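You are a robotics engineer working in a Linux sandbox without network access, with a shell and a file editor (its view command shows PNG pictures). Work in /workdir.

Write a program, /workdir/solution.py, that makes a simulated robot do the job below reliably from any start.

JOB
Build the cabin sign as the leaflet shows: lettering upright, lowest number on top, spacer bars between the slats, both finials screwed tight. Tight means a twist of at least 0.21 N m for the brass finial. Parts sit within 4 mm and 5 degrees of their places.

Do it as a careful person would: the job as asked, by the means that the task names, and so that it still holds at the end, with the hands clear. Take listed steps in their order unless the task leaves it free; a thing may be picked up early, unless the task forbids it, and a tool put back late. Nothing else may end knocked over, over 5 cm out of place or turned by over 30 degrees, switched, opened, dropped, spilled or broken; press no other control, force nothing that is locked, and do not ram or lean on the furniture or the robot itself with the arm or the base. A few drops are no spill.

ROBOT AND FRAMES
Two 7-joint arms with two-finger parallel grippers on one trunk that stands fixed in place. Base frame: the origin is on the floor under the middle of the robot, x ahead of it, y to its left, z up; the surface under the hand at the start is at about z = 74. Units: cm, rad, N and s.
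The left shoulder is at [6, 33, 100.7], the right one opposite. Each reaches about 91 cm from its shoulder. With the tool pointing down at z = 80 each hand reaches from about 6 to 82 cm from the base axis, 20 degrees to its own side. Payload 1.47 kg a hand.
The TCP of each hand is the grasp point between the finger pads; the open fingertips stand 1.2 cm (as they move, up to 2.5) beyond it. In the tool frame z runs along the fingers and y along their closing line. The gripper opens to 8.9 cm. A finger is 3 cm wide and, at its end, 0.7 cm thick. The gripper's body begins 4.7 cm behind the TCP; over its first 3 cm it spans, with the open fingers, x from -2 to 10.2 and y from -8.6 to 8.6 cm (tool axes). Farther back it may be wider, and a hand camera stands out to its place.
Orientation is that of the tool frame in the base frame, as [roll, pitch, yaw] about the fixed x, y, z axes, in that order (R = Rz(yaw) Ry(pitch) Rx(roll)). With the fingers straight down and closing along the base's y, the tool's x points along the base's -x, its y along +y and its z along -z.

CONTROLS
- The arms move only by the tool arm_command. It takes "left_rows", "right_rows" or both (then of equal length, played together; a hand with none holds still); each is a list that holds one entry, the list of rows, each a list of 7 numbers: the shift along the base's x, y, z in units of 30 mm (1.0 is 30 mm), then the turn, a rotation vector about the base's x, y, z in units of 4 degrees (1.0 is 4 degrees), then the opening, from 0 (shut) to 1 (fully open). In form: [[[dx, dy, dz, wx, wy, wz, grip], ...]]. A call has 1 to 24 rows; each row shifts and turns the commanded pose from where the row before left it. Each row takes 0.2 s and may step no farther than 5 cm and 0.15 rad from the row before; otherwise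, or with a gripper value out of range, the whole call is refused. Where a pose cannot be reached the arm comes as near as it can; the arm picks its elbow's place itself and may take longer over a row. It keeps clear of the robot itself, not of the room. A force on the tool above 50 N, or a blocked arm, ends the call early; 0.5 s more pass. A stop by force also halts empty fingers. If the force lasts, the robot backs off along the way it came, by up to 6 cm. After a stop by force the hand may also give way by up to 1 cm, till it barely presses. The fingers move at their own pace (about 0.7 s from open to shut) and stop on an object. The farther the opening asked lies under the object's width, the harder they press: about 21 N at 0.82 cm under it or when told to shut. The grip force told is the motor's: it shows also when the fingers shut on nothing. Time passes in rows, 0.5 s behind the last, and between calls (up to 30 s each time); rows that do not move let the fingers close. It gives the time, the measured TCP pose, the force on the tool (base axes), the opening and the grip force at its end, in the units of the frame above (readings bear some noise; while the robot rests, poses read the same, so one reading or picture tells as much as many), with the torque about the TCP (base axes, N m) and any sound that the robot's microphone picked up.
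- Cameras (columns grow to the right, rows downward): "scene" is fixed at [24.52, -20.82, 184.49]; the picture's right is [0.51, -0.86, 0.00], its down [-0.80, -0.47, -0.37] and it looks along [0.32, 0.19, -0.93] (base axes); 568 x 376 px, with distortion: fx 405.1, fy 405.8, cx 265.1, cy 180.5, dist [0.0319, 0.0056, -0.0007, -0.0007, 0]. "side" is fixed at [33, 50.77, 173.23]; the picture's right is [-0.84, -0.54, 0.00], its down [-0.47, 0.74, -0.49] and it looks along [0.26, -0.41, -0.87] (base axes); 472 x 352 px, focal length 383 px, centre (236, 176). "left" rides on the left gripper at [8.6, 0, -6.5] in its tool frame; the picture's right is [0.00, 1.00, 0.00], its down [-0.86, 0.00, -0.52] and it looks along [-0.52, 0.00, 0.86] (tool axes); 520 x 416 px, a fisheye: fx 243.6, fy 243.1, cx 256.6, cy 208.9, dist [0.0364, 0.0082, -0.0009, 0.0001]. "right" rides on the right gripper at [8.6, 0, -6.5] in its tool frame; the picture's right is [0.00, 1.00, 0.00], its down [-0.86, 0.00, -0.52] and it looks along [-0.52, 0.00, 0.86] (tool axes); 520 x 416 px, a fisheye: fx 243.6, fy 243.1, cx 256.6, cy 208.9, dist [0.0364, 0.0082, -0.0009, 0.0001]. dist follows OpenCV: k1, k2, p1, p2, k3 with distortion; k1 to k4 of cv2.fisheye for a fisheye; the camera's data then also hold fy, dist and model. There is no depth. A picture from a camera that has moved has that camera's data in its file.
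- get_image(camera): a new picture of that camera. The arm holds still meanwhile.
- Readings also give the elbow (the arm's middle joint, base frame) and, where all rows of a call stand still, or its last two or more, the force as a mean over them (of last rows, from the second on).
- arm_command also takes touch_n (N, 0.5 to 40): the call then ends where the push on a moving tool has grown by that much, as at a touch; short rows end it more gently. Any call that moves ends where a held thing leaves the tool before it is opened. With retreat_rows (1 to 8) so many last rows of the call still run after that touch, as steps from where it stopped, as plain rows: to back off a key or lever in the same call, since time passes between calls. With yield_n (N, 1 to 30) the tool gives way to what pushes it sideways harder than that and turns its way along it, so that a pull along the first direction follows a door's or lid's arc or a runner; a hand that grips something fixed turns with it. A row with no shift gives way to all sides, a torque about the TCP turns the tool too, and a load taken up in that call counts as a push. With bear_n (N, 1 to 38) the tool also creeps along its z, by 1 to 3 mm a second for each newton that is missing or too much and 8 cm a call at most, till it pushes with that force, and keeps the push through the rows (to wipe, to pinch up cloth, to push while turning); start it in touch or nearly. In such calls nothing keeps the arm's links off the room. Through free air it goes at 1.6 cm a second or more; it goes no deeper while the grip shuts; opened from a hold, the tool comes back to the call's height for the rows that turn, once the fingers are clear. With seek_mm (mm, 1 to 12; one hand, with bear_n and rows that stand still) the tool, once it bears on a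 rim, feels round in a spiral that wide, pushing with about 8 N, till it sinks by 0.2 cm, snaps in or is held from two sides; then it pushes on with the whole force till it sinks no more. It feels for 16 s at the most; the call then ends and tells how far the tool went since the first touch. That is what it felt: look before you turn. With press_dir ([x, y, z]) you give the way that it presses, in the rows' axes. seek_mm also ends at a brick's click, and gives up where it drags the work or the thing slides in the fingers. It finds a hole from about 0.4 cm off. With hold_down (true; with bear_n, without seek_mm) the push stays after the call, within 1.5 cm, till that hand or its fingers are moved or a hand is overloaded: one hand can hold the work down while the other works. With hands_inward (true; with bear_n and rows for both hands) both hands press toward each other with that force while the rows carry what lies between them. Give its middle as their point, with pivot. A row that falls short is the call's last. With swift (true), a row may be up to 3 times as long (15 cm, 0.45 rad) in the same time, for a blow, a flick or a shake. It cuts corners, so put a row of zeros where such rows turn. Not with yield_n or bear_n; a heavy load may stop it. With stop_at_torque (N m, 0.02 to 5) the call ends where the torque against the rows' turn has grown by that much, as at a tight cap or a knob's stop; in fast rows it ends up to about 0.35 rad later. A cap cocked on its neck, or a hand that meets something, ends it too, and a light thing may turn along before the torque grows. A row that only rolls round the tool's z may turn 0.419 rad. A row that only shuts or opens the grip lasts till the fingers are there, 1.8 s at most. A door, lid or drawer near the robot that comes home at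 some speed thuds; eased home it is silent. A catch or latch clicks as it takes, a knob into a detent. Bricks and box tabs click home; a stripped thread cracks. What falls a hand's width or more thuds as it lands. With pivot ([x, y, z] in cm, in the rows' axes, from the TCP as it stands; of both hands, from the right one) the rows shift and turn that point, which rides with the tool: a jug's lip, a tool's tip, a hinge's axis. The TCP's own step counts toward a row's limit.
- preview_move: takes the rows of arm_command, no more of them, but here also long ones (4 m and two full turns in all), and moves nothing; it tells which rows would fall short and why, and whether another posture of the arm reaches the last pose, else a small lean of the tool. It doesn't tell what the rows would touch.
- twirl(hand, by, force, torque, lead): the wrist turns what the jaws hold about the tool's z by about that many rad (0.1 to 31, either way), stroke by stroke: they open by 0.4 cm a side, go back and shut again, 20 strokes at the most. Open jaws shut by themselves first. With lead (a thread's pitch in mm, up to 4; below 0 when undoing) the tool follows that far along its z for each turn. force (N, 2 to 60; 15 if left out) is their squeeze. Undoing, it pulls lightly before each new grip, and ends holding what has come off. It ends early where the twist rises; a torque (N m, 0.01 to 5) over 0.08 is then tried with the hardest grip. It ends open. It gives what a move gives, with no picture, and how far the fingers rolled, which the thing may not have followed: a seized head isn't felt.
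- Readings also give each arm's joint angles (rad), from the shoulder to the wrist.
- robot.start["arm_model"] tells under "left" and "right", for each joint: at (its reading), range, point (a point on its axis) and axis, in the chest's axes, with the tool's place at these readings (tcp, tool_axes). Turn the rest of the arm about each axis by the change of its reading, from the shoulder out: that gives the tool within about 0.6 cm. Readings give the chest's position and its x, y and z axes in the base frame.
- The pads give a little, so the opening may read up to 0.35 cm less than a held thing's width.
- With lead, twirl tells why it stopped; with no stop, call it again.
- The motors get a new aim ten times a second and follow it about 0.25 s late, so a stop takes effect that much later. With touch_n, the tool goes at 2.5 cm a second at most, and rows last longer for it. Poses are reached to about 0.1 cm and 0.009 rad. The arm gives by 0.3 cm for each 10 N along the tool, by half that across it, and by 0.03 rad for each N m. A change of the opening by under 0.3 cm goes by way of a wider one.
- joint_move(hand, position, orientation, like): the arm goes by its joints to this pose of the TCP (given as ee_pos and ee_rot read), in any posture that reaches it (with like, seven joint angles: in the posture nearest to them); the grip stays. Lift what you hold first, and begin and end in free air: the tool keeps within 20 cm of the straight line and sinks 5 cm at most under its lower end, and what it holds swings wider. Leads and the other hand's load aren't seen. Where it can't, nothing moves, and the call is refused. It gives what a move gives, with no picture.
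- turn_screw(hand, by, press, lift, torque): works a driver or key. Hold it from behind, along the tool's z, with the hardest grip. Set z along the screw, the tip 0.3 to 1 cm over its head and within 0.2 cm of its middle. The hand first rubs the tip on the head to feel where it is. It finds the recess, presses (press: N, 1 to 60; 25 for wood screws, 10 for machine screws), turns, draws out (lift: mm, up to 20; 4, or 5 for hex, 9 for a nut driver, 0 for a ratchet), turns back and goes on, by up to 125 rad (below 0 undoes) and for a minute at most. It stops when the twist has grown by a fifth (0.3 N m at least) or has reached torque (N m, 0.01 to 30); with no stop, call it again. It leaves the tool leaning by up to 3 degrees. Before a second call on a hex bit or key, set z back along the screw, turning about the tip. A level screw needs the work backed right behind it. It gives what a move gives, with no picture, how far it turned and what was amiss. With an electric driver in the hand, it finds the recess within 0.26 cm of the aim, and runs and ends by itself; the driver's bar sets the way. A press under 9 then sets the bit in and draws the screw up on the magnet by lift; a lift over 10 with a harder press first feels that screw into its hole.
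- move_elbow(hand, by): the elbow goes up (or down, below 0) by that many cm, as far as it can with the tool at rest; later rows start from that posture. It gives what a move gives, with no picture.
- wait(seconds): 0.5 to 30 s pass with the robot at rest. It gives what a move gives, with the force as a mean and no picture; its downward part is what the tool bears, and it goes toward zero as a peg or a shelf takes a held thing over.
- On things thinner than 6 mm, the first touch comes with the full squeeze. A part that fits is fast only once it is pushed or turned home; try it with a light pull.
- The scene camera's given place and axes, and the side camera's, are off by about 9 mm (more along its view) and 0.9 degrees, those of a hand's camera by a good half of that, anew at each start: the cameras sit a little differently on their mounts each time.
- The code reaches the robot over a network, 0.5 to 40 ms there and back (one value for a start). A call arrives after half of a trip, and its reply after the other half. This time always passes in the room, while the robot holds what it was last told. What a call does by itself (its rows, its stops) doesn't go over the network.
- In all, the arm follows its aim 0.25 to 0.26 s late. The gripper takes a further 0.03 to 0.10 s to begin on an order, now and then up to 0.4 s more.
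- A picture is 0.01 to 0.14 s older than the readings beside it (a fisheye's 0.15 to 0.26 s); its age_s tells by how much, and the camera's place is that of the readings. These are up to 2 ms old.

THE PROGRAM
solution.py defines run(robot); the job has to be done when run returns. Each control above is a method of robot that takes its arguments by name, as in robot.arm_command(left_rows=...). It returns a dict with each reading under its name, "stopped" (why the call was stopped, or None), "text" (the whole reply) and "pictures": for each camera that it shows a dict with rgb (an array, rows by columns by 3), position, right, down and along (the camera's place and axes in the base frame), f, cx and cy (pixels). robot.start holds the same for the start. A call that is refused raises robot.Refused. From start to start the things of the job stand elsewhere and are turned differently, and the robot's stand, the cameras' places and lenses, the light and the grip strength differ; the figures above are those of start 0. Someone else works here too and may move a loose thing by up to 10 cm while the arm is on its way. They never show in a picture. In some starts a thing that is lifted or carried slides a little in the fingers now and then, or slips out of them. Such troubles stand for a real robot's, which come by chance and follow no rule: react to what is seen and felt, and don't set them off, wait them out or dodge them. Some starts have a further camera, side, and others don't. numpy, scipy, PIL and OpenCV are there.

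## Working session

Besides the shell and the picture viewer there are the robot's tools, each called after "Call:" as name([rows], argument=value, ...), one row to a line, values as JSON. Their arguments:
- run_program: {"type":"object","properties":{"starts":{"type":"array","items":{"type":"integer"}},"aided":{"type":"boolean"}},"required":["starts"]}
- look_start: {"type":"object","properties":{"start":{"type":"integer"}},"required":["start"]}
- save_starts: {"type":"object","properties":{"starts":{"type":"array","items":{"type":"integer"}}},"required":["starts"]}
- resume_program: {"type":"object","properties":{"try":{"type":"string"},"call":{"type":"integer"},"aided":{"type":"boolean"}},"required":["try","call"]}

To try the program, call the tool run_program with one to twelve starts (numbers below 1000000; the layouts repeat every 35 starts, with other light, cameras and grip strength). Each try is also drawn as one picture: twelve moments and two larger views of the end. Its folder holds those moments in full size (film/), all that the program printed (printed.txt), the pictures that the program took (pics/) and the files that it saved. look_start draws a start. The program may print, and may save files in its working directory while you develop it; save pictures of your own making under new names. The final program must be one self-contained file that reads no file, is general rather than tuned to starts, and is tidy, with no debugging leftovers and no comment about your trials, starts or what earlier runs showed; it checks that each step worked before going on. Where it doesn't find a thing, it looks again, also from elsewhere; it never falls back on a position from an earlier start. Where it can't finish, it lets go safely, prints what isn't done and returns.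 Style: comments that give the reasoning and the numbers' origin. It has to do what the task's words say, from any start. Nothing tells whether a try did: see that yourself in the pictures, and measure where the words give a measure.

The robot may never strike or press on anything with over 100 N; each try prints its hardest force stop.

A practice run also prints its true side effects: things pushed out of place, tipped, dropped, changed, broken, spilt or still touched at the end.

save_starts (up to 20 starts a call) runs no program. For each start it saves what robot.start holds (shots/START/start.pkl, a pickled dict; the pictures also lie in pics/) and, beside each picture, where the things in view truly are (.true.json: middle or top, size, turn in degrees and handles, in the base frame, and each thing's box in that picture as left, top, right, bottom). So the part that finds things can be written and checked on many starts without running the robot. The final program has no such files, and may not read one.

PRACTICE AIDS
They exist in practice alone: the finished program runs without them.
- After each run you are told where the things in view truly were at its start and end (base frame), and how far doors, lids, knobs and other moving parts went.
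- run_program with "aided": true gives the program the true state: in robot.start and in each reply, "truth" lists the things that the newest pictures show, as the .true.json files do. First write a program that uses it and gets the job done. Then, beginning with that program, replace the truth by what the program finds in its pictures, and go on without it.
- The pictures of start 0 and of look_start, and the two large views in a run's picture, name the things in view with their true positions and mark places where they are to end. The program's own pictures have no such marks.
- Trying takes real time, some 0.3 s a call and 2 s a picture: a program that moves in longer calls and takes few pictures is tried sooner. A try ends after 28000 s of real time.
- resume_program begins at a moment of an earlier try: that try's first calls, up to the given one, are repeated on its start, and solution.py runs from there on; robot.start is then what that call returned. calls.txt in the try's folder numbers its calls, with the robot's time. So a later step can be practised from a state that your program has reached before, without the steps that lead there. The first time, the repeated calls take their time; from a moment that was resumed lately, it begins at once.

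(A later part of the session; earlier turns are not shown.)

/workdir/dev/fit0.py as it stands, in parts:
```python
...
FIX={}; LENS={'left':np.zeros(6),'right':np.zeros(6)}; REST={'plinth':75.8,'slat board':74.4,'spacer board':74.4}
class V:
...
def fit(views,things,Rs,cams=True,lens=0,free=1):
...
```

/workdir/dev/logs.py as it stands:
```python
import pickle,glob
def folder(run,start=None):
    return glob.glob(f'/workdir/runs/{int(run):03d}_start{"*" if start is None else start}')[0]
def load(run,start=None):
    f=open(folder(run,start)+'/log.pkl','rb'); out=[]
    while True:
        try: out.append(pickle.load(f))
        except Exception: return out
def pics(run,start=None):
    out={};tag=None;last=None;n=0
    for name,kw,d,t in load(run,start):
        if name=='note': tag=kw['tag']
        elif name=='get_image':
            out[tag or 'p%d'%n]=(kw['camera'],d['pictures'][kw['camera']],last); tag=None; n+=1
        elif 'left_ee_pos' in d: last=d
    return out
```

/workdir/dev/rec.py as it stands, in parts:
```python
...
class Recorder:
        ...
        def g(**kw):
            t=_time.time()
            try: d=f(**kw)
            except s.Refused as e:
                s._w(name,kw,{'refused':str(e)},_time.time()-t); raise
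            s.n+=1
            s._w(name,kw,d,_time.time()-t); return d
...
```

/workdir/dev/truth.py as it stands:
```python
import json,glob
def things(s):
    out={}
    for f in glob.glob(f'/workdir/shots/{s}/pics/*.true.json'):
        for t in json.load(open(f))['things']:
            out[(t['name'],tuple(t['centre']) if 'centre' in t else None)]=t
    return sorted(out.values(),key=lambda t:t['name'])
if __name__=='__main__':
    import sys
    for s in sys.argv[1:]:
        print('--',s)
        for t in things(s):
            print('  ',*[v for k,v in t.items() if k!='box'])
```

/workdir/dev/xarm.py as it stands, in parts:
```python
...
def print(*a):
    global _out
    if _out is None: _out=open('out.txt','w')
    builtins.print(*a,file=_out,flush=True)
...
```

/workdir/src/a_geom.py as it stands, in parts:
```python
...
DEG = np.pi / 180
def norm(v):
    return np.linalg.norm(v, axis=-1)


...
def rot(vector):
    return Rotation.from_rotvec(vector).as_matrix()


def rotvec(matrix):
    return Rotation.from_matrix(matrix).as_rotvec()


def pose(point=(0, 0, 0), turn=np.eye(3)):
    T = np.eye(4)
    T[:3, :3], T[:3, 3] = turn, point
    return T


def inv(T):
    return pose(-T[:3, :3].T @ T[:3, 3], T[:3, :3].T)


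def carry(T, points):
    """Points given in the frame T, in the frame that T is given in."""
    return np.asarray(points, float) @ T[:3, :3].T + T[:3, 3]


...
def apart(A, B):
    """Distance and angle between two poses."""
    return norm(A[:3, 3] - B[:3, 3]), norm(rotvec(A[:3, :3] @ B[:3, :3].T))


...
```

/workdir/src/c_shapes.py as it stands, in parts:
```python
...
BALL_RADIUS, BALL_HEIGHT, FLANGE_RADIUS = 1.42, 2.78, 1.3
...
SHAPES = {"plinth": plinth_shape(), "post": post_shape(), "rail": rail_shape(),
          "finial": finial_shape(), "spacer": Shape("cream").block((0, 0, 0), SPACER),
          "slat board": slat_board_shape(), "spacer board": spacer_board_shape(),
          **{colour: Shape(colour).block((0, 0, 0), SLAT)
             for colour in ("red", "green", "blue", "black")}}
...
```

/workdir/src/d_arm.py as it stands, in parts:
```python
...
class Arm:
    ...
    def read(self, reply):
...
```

View /workdir/tmp/a.png

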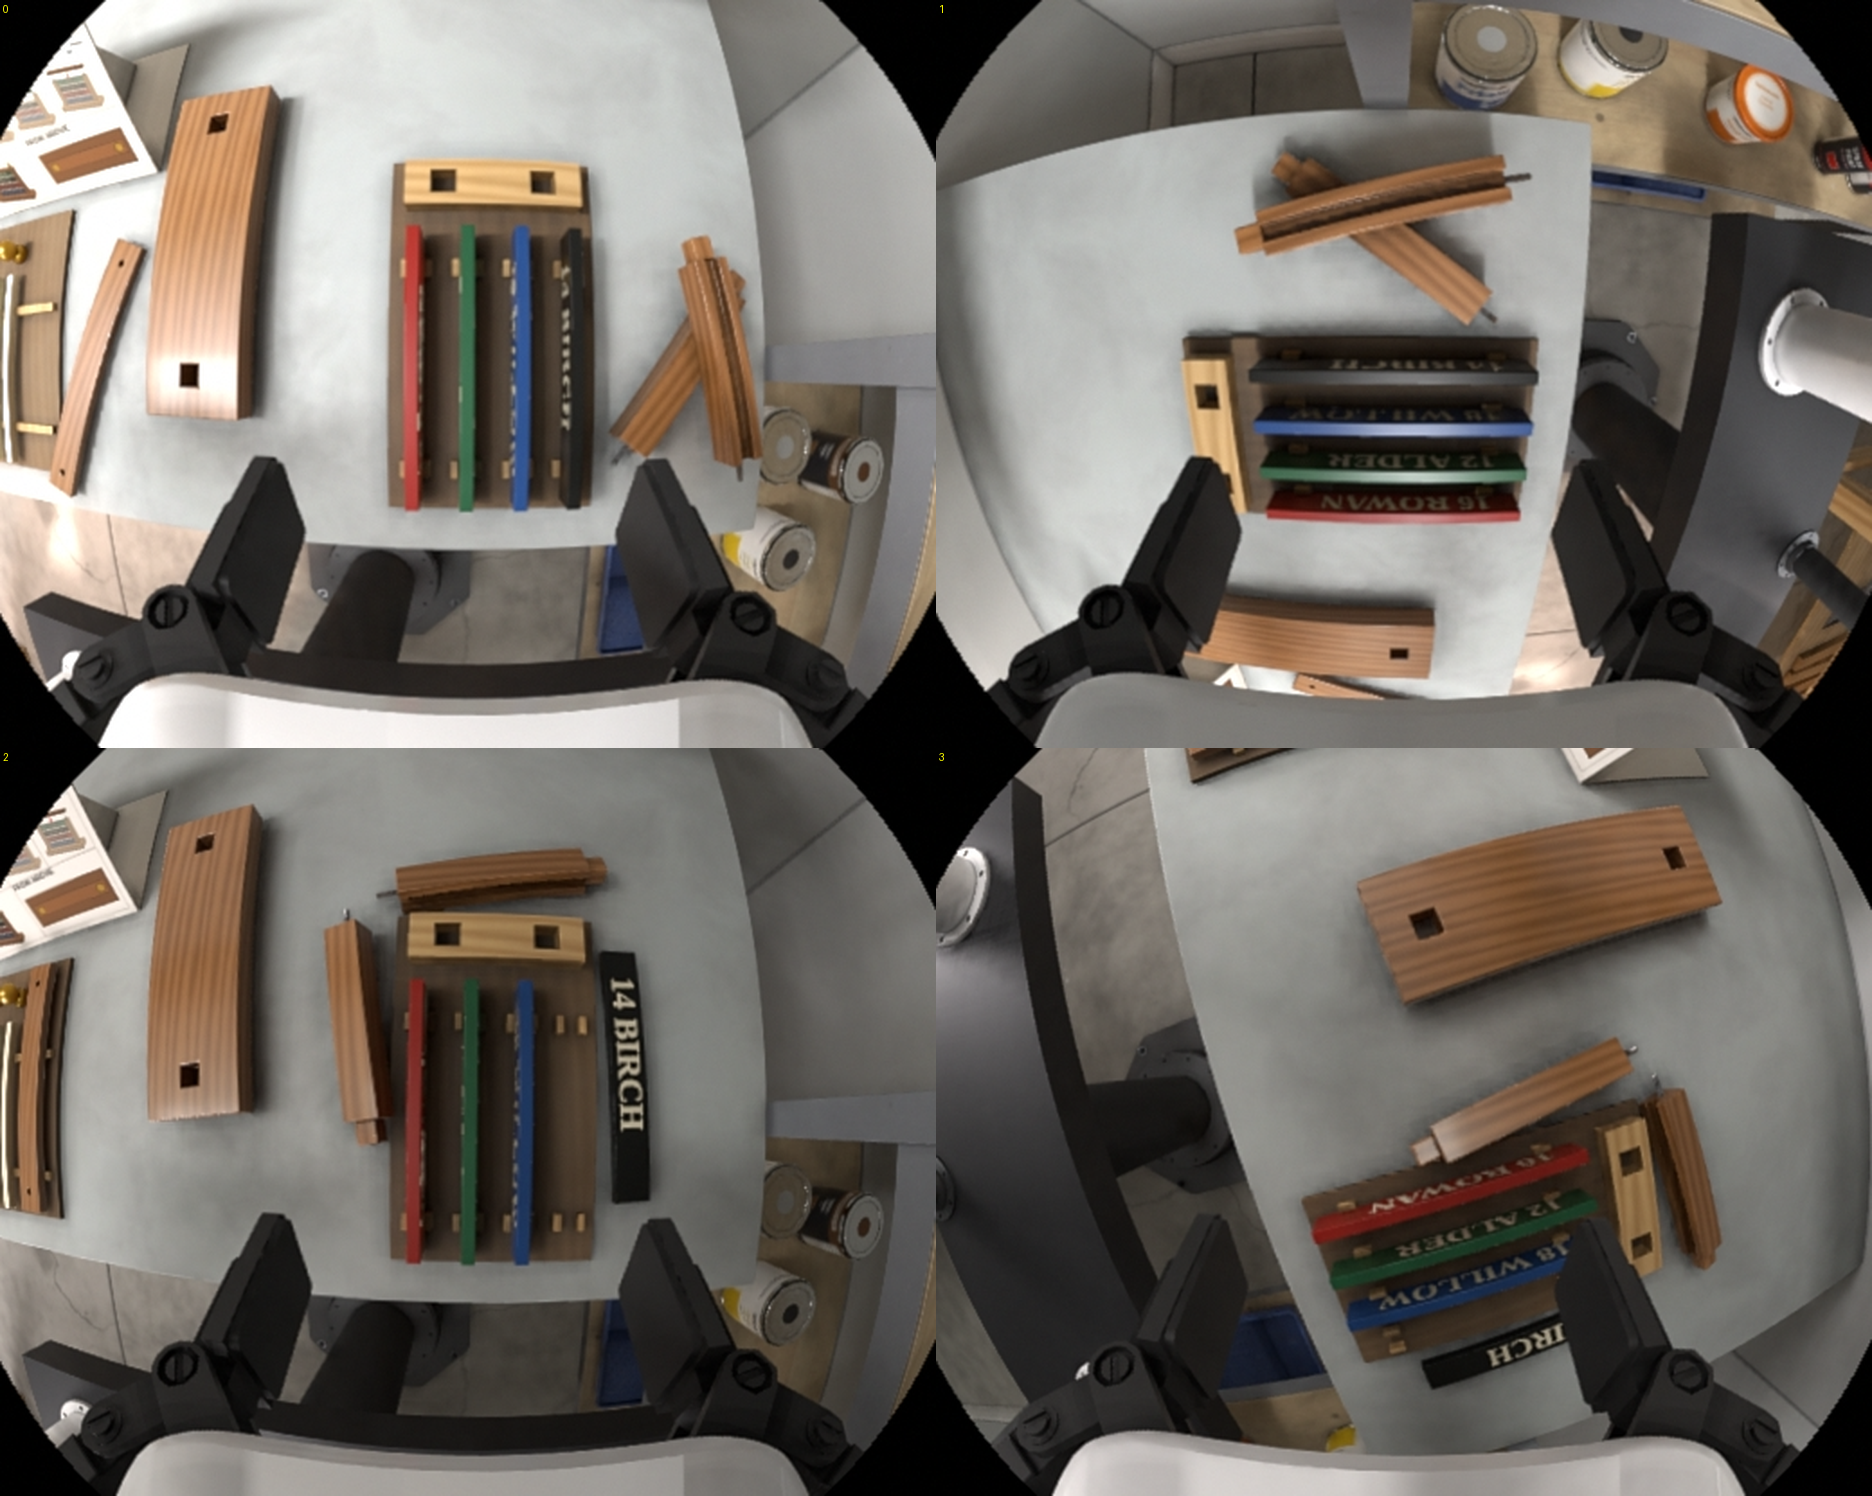

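```bash
cd /workdir && cat > dev/label.py <<'E'
exec(open('/workdir/dev/fit0.py').read())
import pickle
from truth import things as TT
KIND={'sign plinth':'plinth','top rail':'rail','spacer bar':'spacer','brass finial':'finial','slat board':'slat board','spacer board':'spacer board'}
def truth_of(run,s):
    out={}
    for n,kw,d,t in load(run,s):
        for th in (d or {}).get('truth',[]): out[(th['name'],tuple(th['centre']))]=th
    return list(out.values())
def true_things(ts):
    out=[]
    for t in ts:
        k=KIND.get(t['name'],t['name'].split()[0] if 'name slat' in t['name'] else None)
        if not k or t['tilt']>3: continue
        c=np.array(t['centre']); y=t['yaw']*DEG
        if 'board' in k: c[2]=74.4; y+=np.pi/2
        if k=='finial': c[2]+=BALL_HEIGHT-2.1
        out.append([k,pose(c,rot(y*Z))])
    return out
if __name__=='__main__':
    D={}
    for s in [0, 1, 2, 7, 9, 13, 16, 19, 25, 26, 30, 34]:
        th=true_things(truth_of(7,s)); FIX.update(left=np.eye(4),right=np.eye(4))
        views=[V(c,p) for c,p,_ in pics(7,s).values() if c in FIX]
        fit(views,[t for t in th if t[0] in REST],[8,5,3],free=0); T0=[t[1].copy() for t in th]
        fit(views,th,[3,2,1.5,1.5])
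        print(s,[np.r_[F[:3,3],rotvec(F[:3,:3])/DEG].round(2) for F in FIX.values()],np.round([apart(a,t[1])[0] for a,t in zip(T0,th)],2))
        D[s]=(th,dict(FIX))
    pickle.dump(D,open('/workdir/tmp/lab7.pkl','wb'))
E
time python3 dev/label.py | grep -v ^med
```

```text
0 [array([ 0.16, -0.34, -0.54,  0.64, -0.49, -0.24]), array([ 0.63,  0.48, -0.4 , -0.52, -0.68, -0.08])] [0.09 0.24 0.05 0.17 0.12 0.23 0.11 0.23 0.05 0.14 0.17 0.09 0.06]
1 [array([-0.13,  0.06, -0.48,  0.53, -0.08, -0.08]), array([0.11, 0.25, 0.34, 0.08, 0.48, 0.33])] [0.04 0.15 0.04 0.22 0.14 0.22 0.07 0.16 0.05 0.17 0.23 0.14 0.05]
2 [array([-0.27, -0.08,  1.15, -0.64, -0.16, -0.17]), array([ 0.18,  0.66, -0.94,  0.27,  0.01,  0.18])] [0.06 0.12 0.11 0.15 0.19 0.2  0.19 0.09 0.08 0.15 0.12 0.14 0.18]
7 [array([-0.31, -0.06, -0.78,  0.17, -0.41, -0.72]), array([-0.02,  0.3 , -0.07,  0.72, -0.14, -0.52])] [0.06 0.12 0.07 0.13 0.06 0.18 0.06 0.12 0.09 0.12 0.2  0.08 0.12]
9 [array([-0.36,  0.44,  0.34,  0.13, -0.52, -0.08]), array([ 0.08, -0.73,  0.25,  0.17,  0.23, -0.31])] [0.09 0.14 0.11 0.14 0.19 0.16 0.07 0.11 0.09 0.14 0.08 0.08 0.08]
13 [array([-0.01,  0.03, -0.36,  0.1 ,  0.43,  0.1 ]), array([ 0.05,  0.04, -0.13,  0.34, -0.51, -0.62])] [0.15 0.21 0.14 0.19 0.19 0.16 0.12 0.16 0.19 0.14 0.12 0.15]
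16 [array([ 0.08,  0.09,  0.14,  0.08,  0.29, -0.44]), array([ 0.15,  0.16, -0.13, -0.24, -0.49, -0.4 ])] [0.1  0.08 0.12 0.02 0.18 0.03 0.2  0.05 0.04 0.15 0.09 0.11 0.17]
19 [array([ 0.34, -0.12,  0.31,  0.  , -0.17, -0.25]), array([ 0.08, -0.11, -0.33, -0.04, -0.43, -0.09])] [0.15 0.16 0.14 0.08 0.21 0.17 0.13 0.27 0.18 0.1  0.13 0.18]
25 [array([ 0.45,  0.11, -0.94, -0.05, -0.1 , -0.21]), array([-0.15,  0.21, -0.69,  0.18,  0.16,  0.32])] [0.11 0.14 0.09 0.07 0.15 0.09 0.2  0.09 0.04 0.11 0.18 0.12]
26 [array([ 0.37,  0.42, -1.13, -0.44, -0.4 ,  0.08]), array([ 0.68, -0.62,  0.22, -0.4 , -0.44,  0.19])] [0.07 0.13 0.17 0.13 0.19 0.17 0.11 0.15 0.27 0.21 0.03 0.04]
30 [array([-0.58,  0.13,  0.9 , -0.12, -0.07,  0.12]), array([ 0.16,  0.09, -0.25, -0.56, -0.08, -0.32])] [0.07 0.2  0.07 0.16 0.12 0.08 0.16 0.04 0.2  0.04 0.11 0.09]
34 [array([ 1.41, -0.27, -0.14, -1.  , -2.08,  0.26]), array([ 0.39, -0.27, -0.17,  0.22,  0.05, -0.19])] [0.07 0.13 0.37 0.15 0.57 0.27 0.08 0.18 0.24 0.2  0.1  0.03]
real	0m13.492s
user	0m13.517s
sys	0m0.104s
```

```bash
cd /workdir && cat > src/f_view.py <<'E'


# --------------------------------------------------------------------------------------
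# The hand cameras and their pictures.
# --------------------------------------------------------------------------------------
MOUNT = pose((8.6, 0, -6.5), rot(-31.15 * DEG * Y) @ rot(90 * DEG * Z))  # as documented
E
cat > dev/colours.py <<'E'
exec(open('/workdir/dev/fit0.py').read())
D=pickle.load(open('/workdir/tmp/lab7.pkl','rb'))
names=['table','wood','board','pine','cream','brass','red','green','blue','black']
out=[]
rays=None
for s,(th,F) in D.items():
    FIX.update(F); m=sum(T[:3,3] for k,T in th if 'board' in k)/2
    exec(open('/workdir/dev/label.py').read().split("if __name__")[0].split('\n',1)[1])
    others=[np.array(t['centre']) for t in truth_of(7,s) if t['tilt']>3 or 'post' in t['name']]
    for c,p,_ in pics(7,s).values():
        if c not in FIX: continue
        v=V(c,p)
        if rays is None:
            u,w=np.meshgrid(np.arange(520)+.5-p['cx'],np.arange(416)+.5-p['cy']); x,y=u/p['f'],w/p['fy']; r=np.hypot(x,y)
            t=np.linspace(0,1.5,500); k=p['dist']; th_=np.interp(r,t*(1+k[0]*t**2+k[1]*t**4+k[2]*t**6+k[3]*t**8),t)
            rays=np.stack([x/r*np.sin(th_),y/r*np.sin(th_),np.cos(th_)],-1)[::2,::2]
        C=v.T; d=rays@C[:3,:3].T; e=C[:3,3]
        dep=np.where(d[...,2]<-.05,(74-e[2])/d[...,2],1e3); P=e+d*dep[...,None]-m
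        lab=np.where((P[...,0]>-18)&(abs(P[...,1])<50)&((P[...,0]<17)|((P[...,0]<50)&(P[...,1]<-5))),0,-1)
        for o in others: lab[norm((P+m-o)[...,:2])<17]=-1
        for k,T in th:
            for mid,half,col in SHAPES[k].boxes:
                B=T@pose(mid); o=carry(inv(B),e); w=1/(d@B[:3,:3]+1e-12); a=(-o*w-half*abs(w)).max(-1); b=(-o*w+half*abs(w)).min(-1)
                hit=(a<b)&(a>0)&(a<dep); dep[hit]=a[hit]; lab[hit]=names.index(col)
        lab[v.mask[::2,::2]==0]=-1
        full=np.repeat(np.repeat(lab,2,0),2,1); full=np.roll(full,(0,0),(0,1))
        ok=(ndimage.minimum_filter(full,3,origin=0)==ndimage.maximum_filter(full,3,origin=0)); full[~ok]=-1
        out.append((s,c,p['rgb'],full.astype(np.int8),(e+d*np.where(d[...,2]<-.05,(74-e[2])/d[...,2],1e3)[...,None])[...,:2].astype(np.float16)))
pickle.dump(out,open('/workdir/tmp/col.pkl','wb'))
E
time python3 dev/colours.py; cat > tmp/c2.py <<'E'
import pickle,numpy as np,cv2
from PIL import Image
O=pickle.load(open('/workdir/tmp/col.pkl','rb'))
names=['table','wood','board','pine','cream','brass','red','green','blue','black']
cols=[(160,160,160),(255,120,0),(130,70,30),(255,220,120),(255,255,255),(255,255,0),(255,0,0),(0,255,0),(60,60,255),(160,0,160)]
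def feat(rgb):
    l=np.log(cv2.GaussianBlur(rgb.astype(np.float32),(0,0),.8)+12)
    return np.stack([l[...,0]-l[...,1],l[...,1]-l[...,2],l.mean(-1)],-1)
mask=np.zeros((416,520),np.uint8); cv2.circle(mask,(257,209),262,1,-1); mask[250:]=0; mask[250:370,185:335]=1
S={i:[] for i in range(10)}; refs=[]
rng=np.random.default_rng(0)
for s,c,rgb,lab,P in O:
    f=feat(rgb); g=f[::2,::2]
    ok=(mask[::2,::2]>0)&(P[...,0]>38)&(P[...,0]<90)&(abs(P[...,1])<50)&(np.hypot(g[...,0],g[...,1])<.17)&(g[...,2]>np.log(50))
    ref=np.median(g[ok],0); refs.append(ref); f=f-ref
    for i in range(10):
        x=f[lab==i]
        if len(x): S[i].append(x[rng.integers(len(x),size=min(len(x),150))])
refs=np.array(refs); print(refs.min(0),refs.max(0),refs.std(0))
im=np.zeros((800,1800,3),np.uint8)
A=[]
for i in range(10):
    x=np.vstack(S[i]); print(names[i],len(x),np.percentile(x,[5,50,95],axis=0).T.round(2).tolist())
    A+=[(a,i) for a in x[rng.integers(len(x),size=4000)]]
for k in rng.permutation(len(A)):
    a,i=A[k]
    cv2.circle(im,(int(400+a[0]*400),int(450-a[1]*400)),1,cols[i],-1); cv2.circle(im,(int(1250+(a[0]+a[1])*300),int(250-a[2]*250)),1,cols[i],-1)
Image.fromarray(im).save('/workdir/tmp/a.png')
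E
python3 tmp/c2.py
```

```text
[-0.08081102 -0.08148861  4.749492  ] [0.0469799  0.08425021 5.3759356 ] [0.03292716 0.03439885 0.13371494]
table 18000 [[-0.03, -0.0, 0.02], [-0.02, -0.0, 0.01], [-0.32, 0.0, 0.23]]
wood 17226 [[0.13, 0.3, 0.36], [0.06, 0.27, 0.41], [-1.07, -0.46, 0.01]]
board 18000 [[0.11, 0.18, 0.25], [0.09, 0.17, 0.26], [-1.59, -0.81, -0.33]]
pine 17836 [[0.16, 0.21, 0.27], [0.2, 0.31, 0.4], [-1.09, -0.29, 0.01]]
cream 10548 [[0.02, 0.06, 0.19], [0.06, 0.11, 0.26], [-0.8, 0.1, 0.45]]
brass 9894 [[0.15, 0.28, 0.38], [0.47, 0.89, 1.1], [-1.19, -0.75, 0.03]]
red 10896 [[0.24, 0.86, 1.12], [0.02, 0.13, 0.24], [-1.69, -0.94, -0.26]]
green 10778 [[-0.59, -0.29, 0.09], [0.09, 0.28, 0.37], [-1.7, -1.03, -0.46]]
blue 10650 [[-0.48, -0.22, 0.06], [-0.49, -0.35, 0.03], [-1.54, -0.89, -0.38]]
black 5850 [[-0.03, 0.03, 0.14], [-0.03, 0.04, 0.15], [-1.88, -1.3, -0.48]]
real	0m11.996s
user	0m11.858s
sys	0m0.331s
```

View /workdir/tmp/a.png

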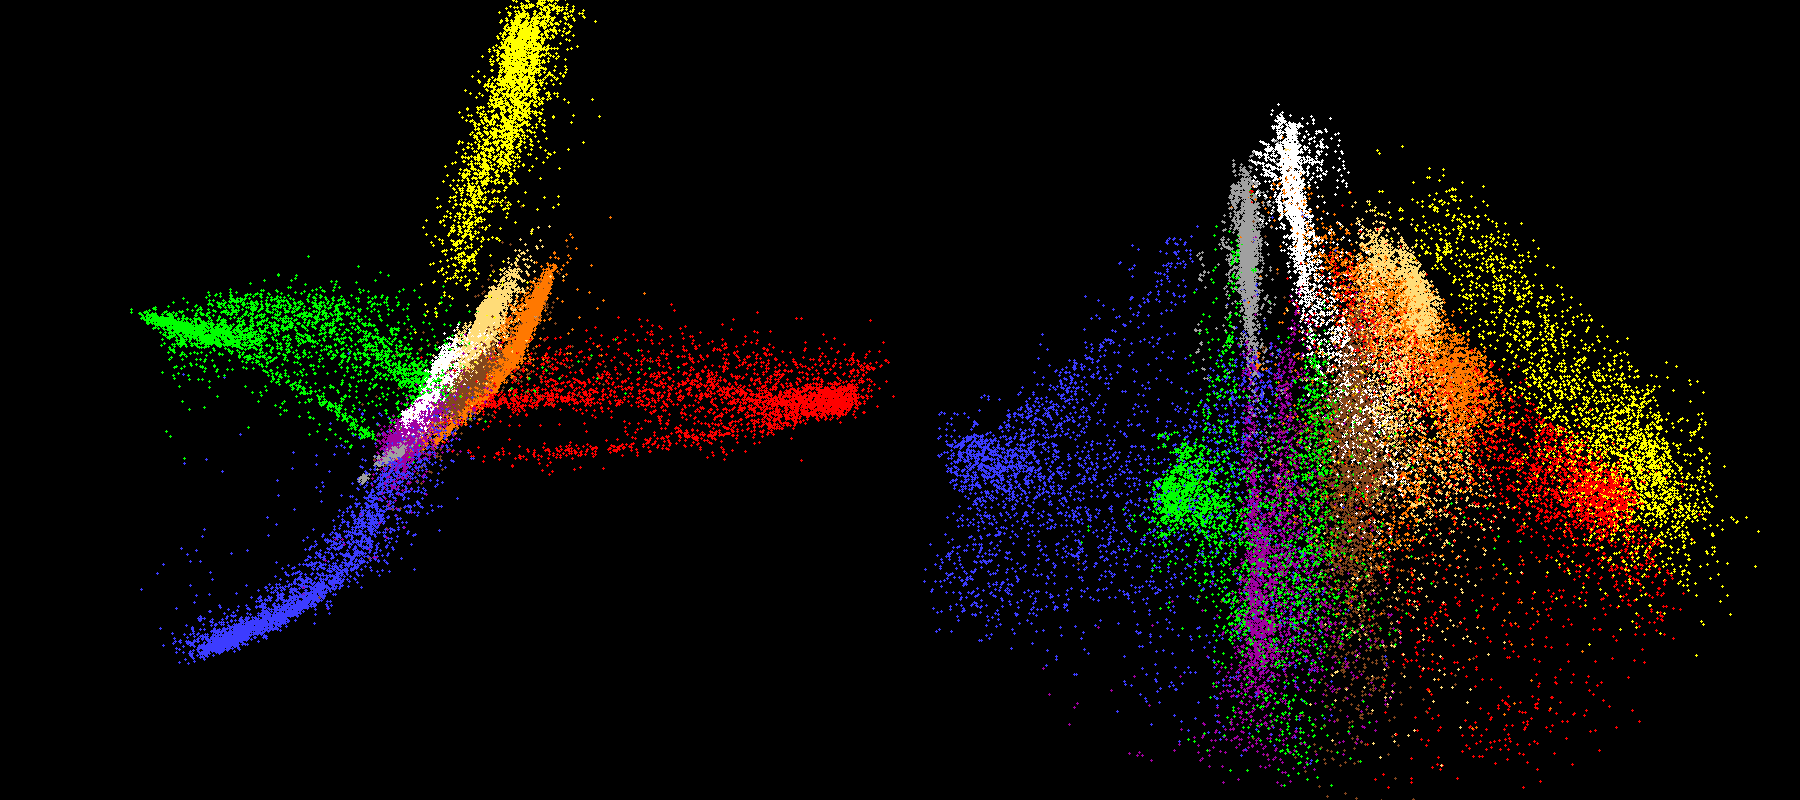

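```bash
cd /workdir && cat > dev/gmm.py <<'E'
import pickle,numpy as np,cv2
names=['table','wood','board','pine','cream','brass','red','green','blue','black']
K=dict(table=2,wood=3,board=2,pine=1,cream=2,brass=1,red=1,green=1,blue=1,black=1)
def feat(rgb):
    l=np.log(cv2.GaussianBlur(rgb.astype(np.float32),(0,0),.6)+12)
    return l@np.array([[1,0,-1],[1,-2,1],[1/3,1/3,1/3]],np.float32).T
def em(x,k,rng):
    o=np.argsort(x[:,2]-(x[:,0] if k==3 else 0)); r=np.zeros((len(x),k))
    for j,p in enumerate(np.array_split(o,k)): r[p,j]=1
    for it in range(60):
        L=[];out=[]
        for j in range(k):
            w=r[:,j]; m=w@x/w.sum(); C=((x-m).T*w)@(x-m)/w.sum()+np.diag([.015,.008,.05])**2
            d=x-m; L.append(w.sum()/r.sum()*np.exp(-.5*((d@np.linalg.inv(C))*d).sum(1))/np.sqrt(np.linalg.det(C))); out.append((w.sum()/r.sum(),m,C))
        L=np.array(L).T; r=L/(L.sum(1,keepdims=True)+1.0)
    return out
def table(S):
    rng=np.random.default_rng(0); lines=[]
    for n in names:
        x=np.vstack(S[n]).astype(float)
        if n=='red': x=x[x[:,1]>.25]
        if n=='green': x=x[x[:,1]<-.2]
        if n=='blue': x=x[x[:,0]<-.15]
        if n=='black': x=x[(x[:,0]<.15)&(x[:,2]<-.7)]
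        if n=='cream': x=x[x[:,2]>-.6]
        for w,m,C in em(x,K[n],rng):
            s=np.sqrt(np.diag(C)); R=C/s/s[:,None]
            f=lambda v,d:'('+', '.join(f'{a:.{d}f}'.replace('-0.00','0.00') if abs(a)<.5*10**-d else f'{a:.{d}f}' for a in v)+')'
            lines.append(f'    ("{n}", {w:.2f}, {f(m,3)}, {f(s,3)}, {f([R[0,1],R[0,2],R[1,2]],2)}),')
    return '\n'.join(lines)
if __name__=='__main__':
    O=pickle.load(open('/workdir/tmp/col.pkl','rb'))
    mask=np.zeros((416,520),np.uint8); cv2.circle(mask,(257,209),262,1,-1); mask[250:]=0; mask[250:370,185:335]=1
    S={n:[] for n in names}; rng=np.random.default_rng(0)
    for s,c,rgb,lab,P in O:
        f=feat(rgb); g=f[::2,::2]
        ok=(mask[::2,::2]>0)&(P[...,0]>38)&(P[...,0]<90)&(abs(P[...,1])<50)&(np.hypot(g[...,0],g[...,1])<.24)&(g[...,2]>np.log(50))
        f=f-np.median(g[ok],0)
        for i,n in enumerate(names):
            x=f[lab==i]
            if len(x): S[n].append(x[rng.integers(len(x),size=min(len(x),150))])
    pickle.dump(S,open('/workdir/tmp/S7.pkl','wb'))
    print(table(S))
E
python3 dev/gmm.py | tee tmp/gmm.txt; python3 - <<'E'
exec(open('/workdir/dev/fit0.py').read())
A=[]
for s in(0,1,2):
  for c,p,l in pics(7,s).values():
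    if c in('left','right'):
        G=pose(p['position'],rot(rotvec(np.column_stack([p['right'],p['down'],p['along']])))); T=pose(l[c+'_ee_pos'],Rotation.from_euler('xyz',l[c+'_ee_rot']).as_matrix())
        M=pose((8.6, 0, -6.5), rot(-31.15 * DEG * Y) @ rot(90 * DEG * Z)); E=G@inv(M); 
        A.append(np.r_[E[:3,3]-T[:3,3],rotvec(T[:3,:3].T@E[:3,:3])/DEG]); 
        if s==0: print(c,A[-1])
print(np.mean(A,0),np.std(A,0))
E
```

```text
    ("table", 0.06, (-0.016, -0.002, -0.215), (0.087, 0.017, 0.321), (0.59, -0.09, -0.05)),
    ("table", 0.94, (-0.005, -0.001, 0.003), (0.022, 0.012, 0.147), (0.12, -0.16, 0.11)),
    ("wood", 0.17, (0.453, 0.029, -0.882), (0.166, 0.038, 0.262), (-0.41, -0.40, -0.09)),
    ("wood", 0.55, (0.657, -0.007, -0.500), (0.087, 0.035, 0.175), (-0.85, -0.53, 0.49)),
    ("wood", 0.28, (0.385, 0.059, -0.150), (0.126, 0.019, 0.188), (-0.41, -0.76, 0.17)),
    ("board", 0.23, (0.376, 0.005, -1.128), (0.125, 0.052, 0.450), (-0.25, 0.14, -0.17)),
    ("board", 0.77, (0.352, 0.006, -0.778), (0.059, 0.023, 0.273), (-0.39, 0.01, -0.04)),
    ("pine", 1.00, (0.516, -0.096, -0.363), (0.090, 0.038, 0.315), (-0.74, -0.36, 0.03)),
    ("cream", 0.33, (0.255, -0.072, -0.180), (0.109, 0.042, 0.324), (-0.71, -0.71, 0.70)),
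    ("cream", 0.67, (0.148, -0.051, 0.236), (0.037, 0.014, 0.184), (-0.13, -0.39, 0.35)),
    ("brass", 1.00, (1.163, -0.609, -0.688), (0.241, 0.136, 0.374), (-0.88, -0.82, 0.60)),
    ("red", 1.00, (1.037, 0.785, -0.912), (0.218, 0.200, 0.227), (0.87, -0.77, -0.49)),
    ("green", 1.00, (-0.064, -0.676, -1.102), (0.183, 0.193, 0.249), (0.86, -0.50, -0.12)),
    ("blue", 1.00, (-0.692, 0.084, -0.917), (0.219, 0.058, 0.294), (0.63, 0.14, 0.37)),
    ("black", 1.00, (0.041, -0.009, -1.360), (0.054, 0.036, 0.314), (-0.21, 0.22, -0.05)),
left [ 0.052 -0.005 -0.053 -0.081  0.038  0.03 ]
right [-0.087 -0.031 -0.006 -0.072 -0.013  0.045]
left [ 0.063  0.027 -0.02  -0.04  -0.013  0.019]
left [ 0.025  0.038 -0.014  0.032 -0.018  0.082]
left [ 0.033 -0.041 -0.022 -0.054  0.028  0.075]
left [ 0.055 -0.044  0.008 -0.041  0.018  0.018]
right [-0.103 -0.033  0.006 -0.059 -0.063  0.098]
right [-0.095 -0.024  0.024 -0.043  0.002  0.073]
right [-0.141 -0.071 -0.036  0.005  0.001  0.023]
right [-0.109  0.025  0.004 -0.025 -0.038  0.06 ]
[ 0.005  0.015 -0.011 -0.025  0.005  0.017] [0.065 0.075 0.021 0.044 0.046 0.056]
```

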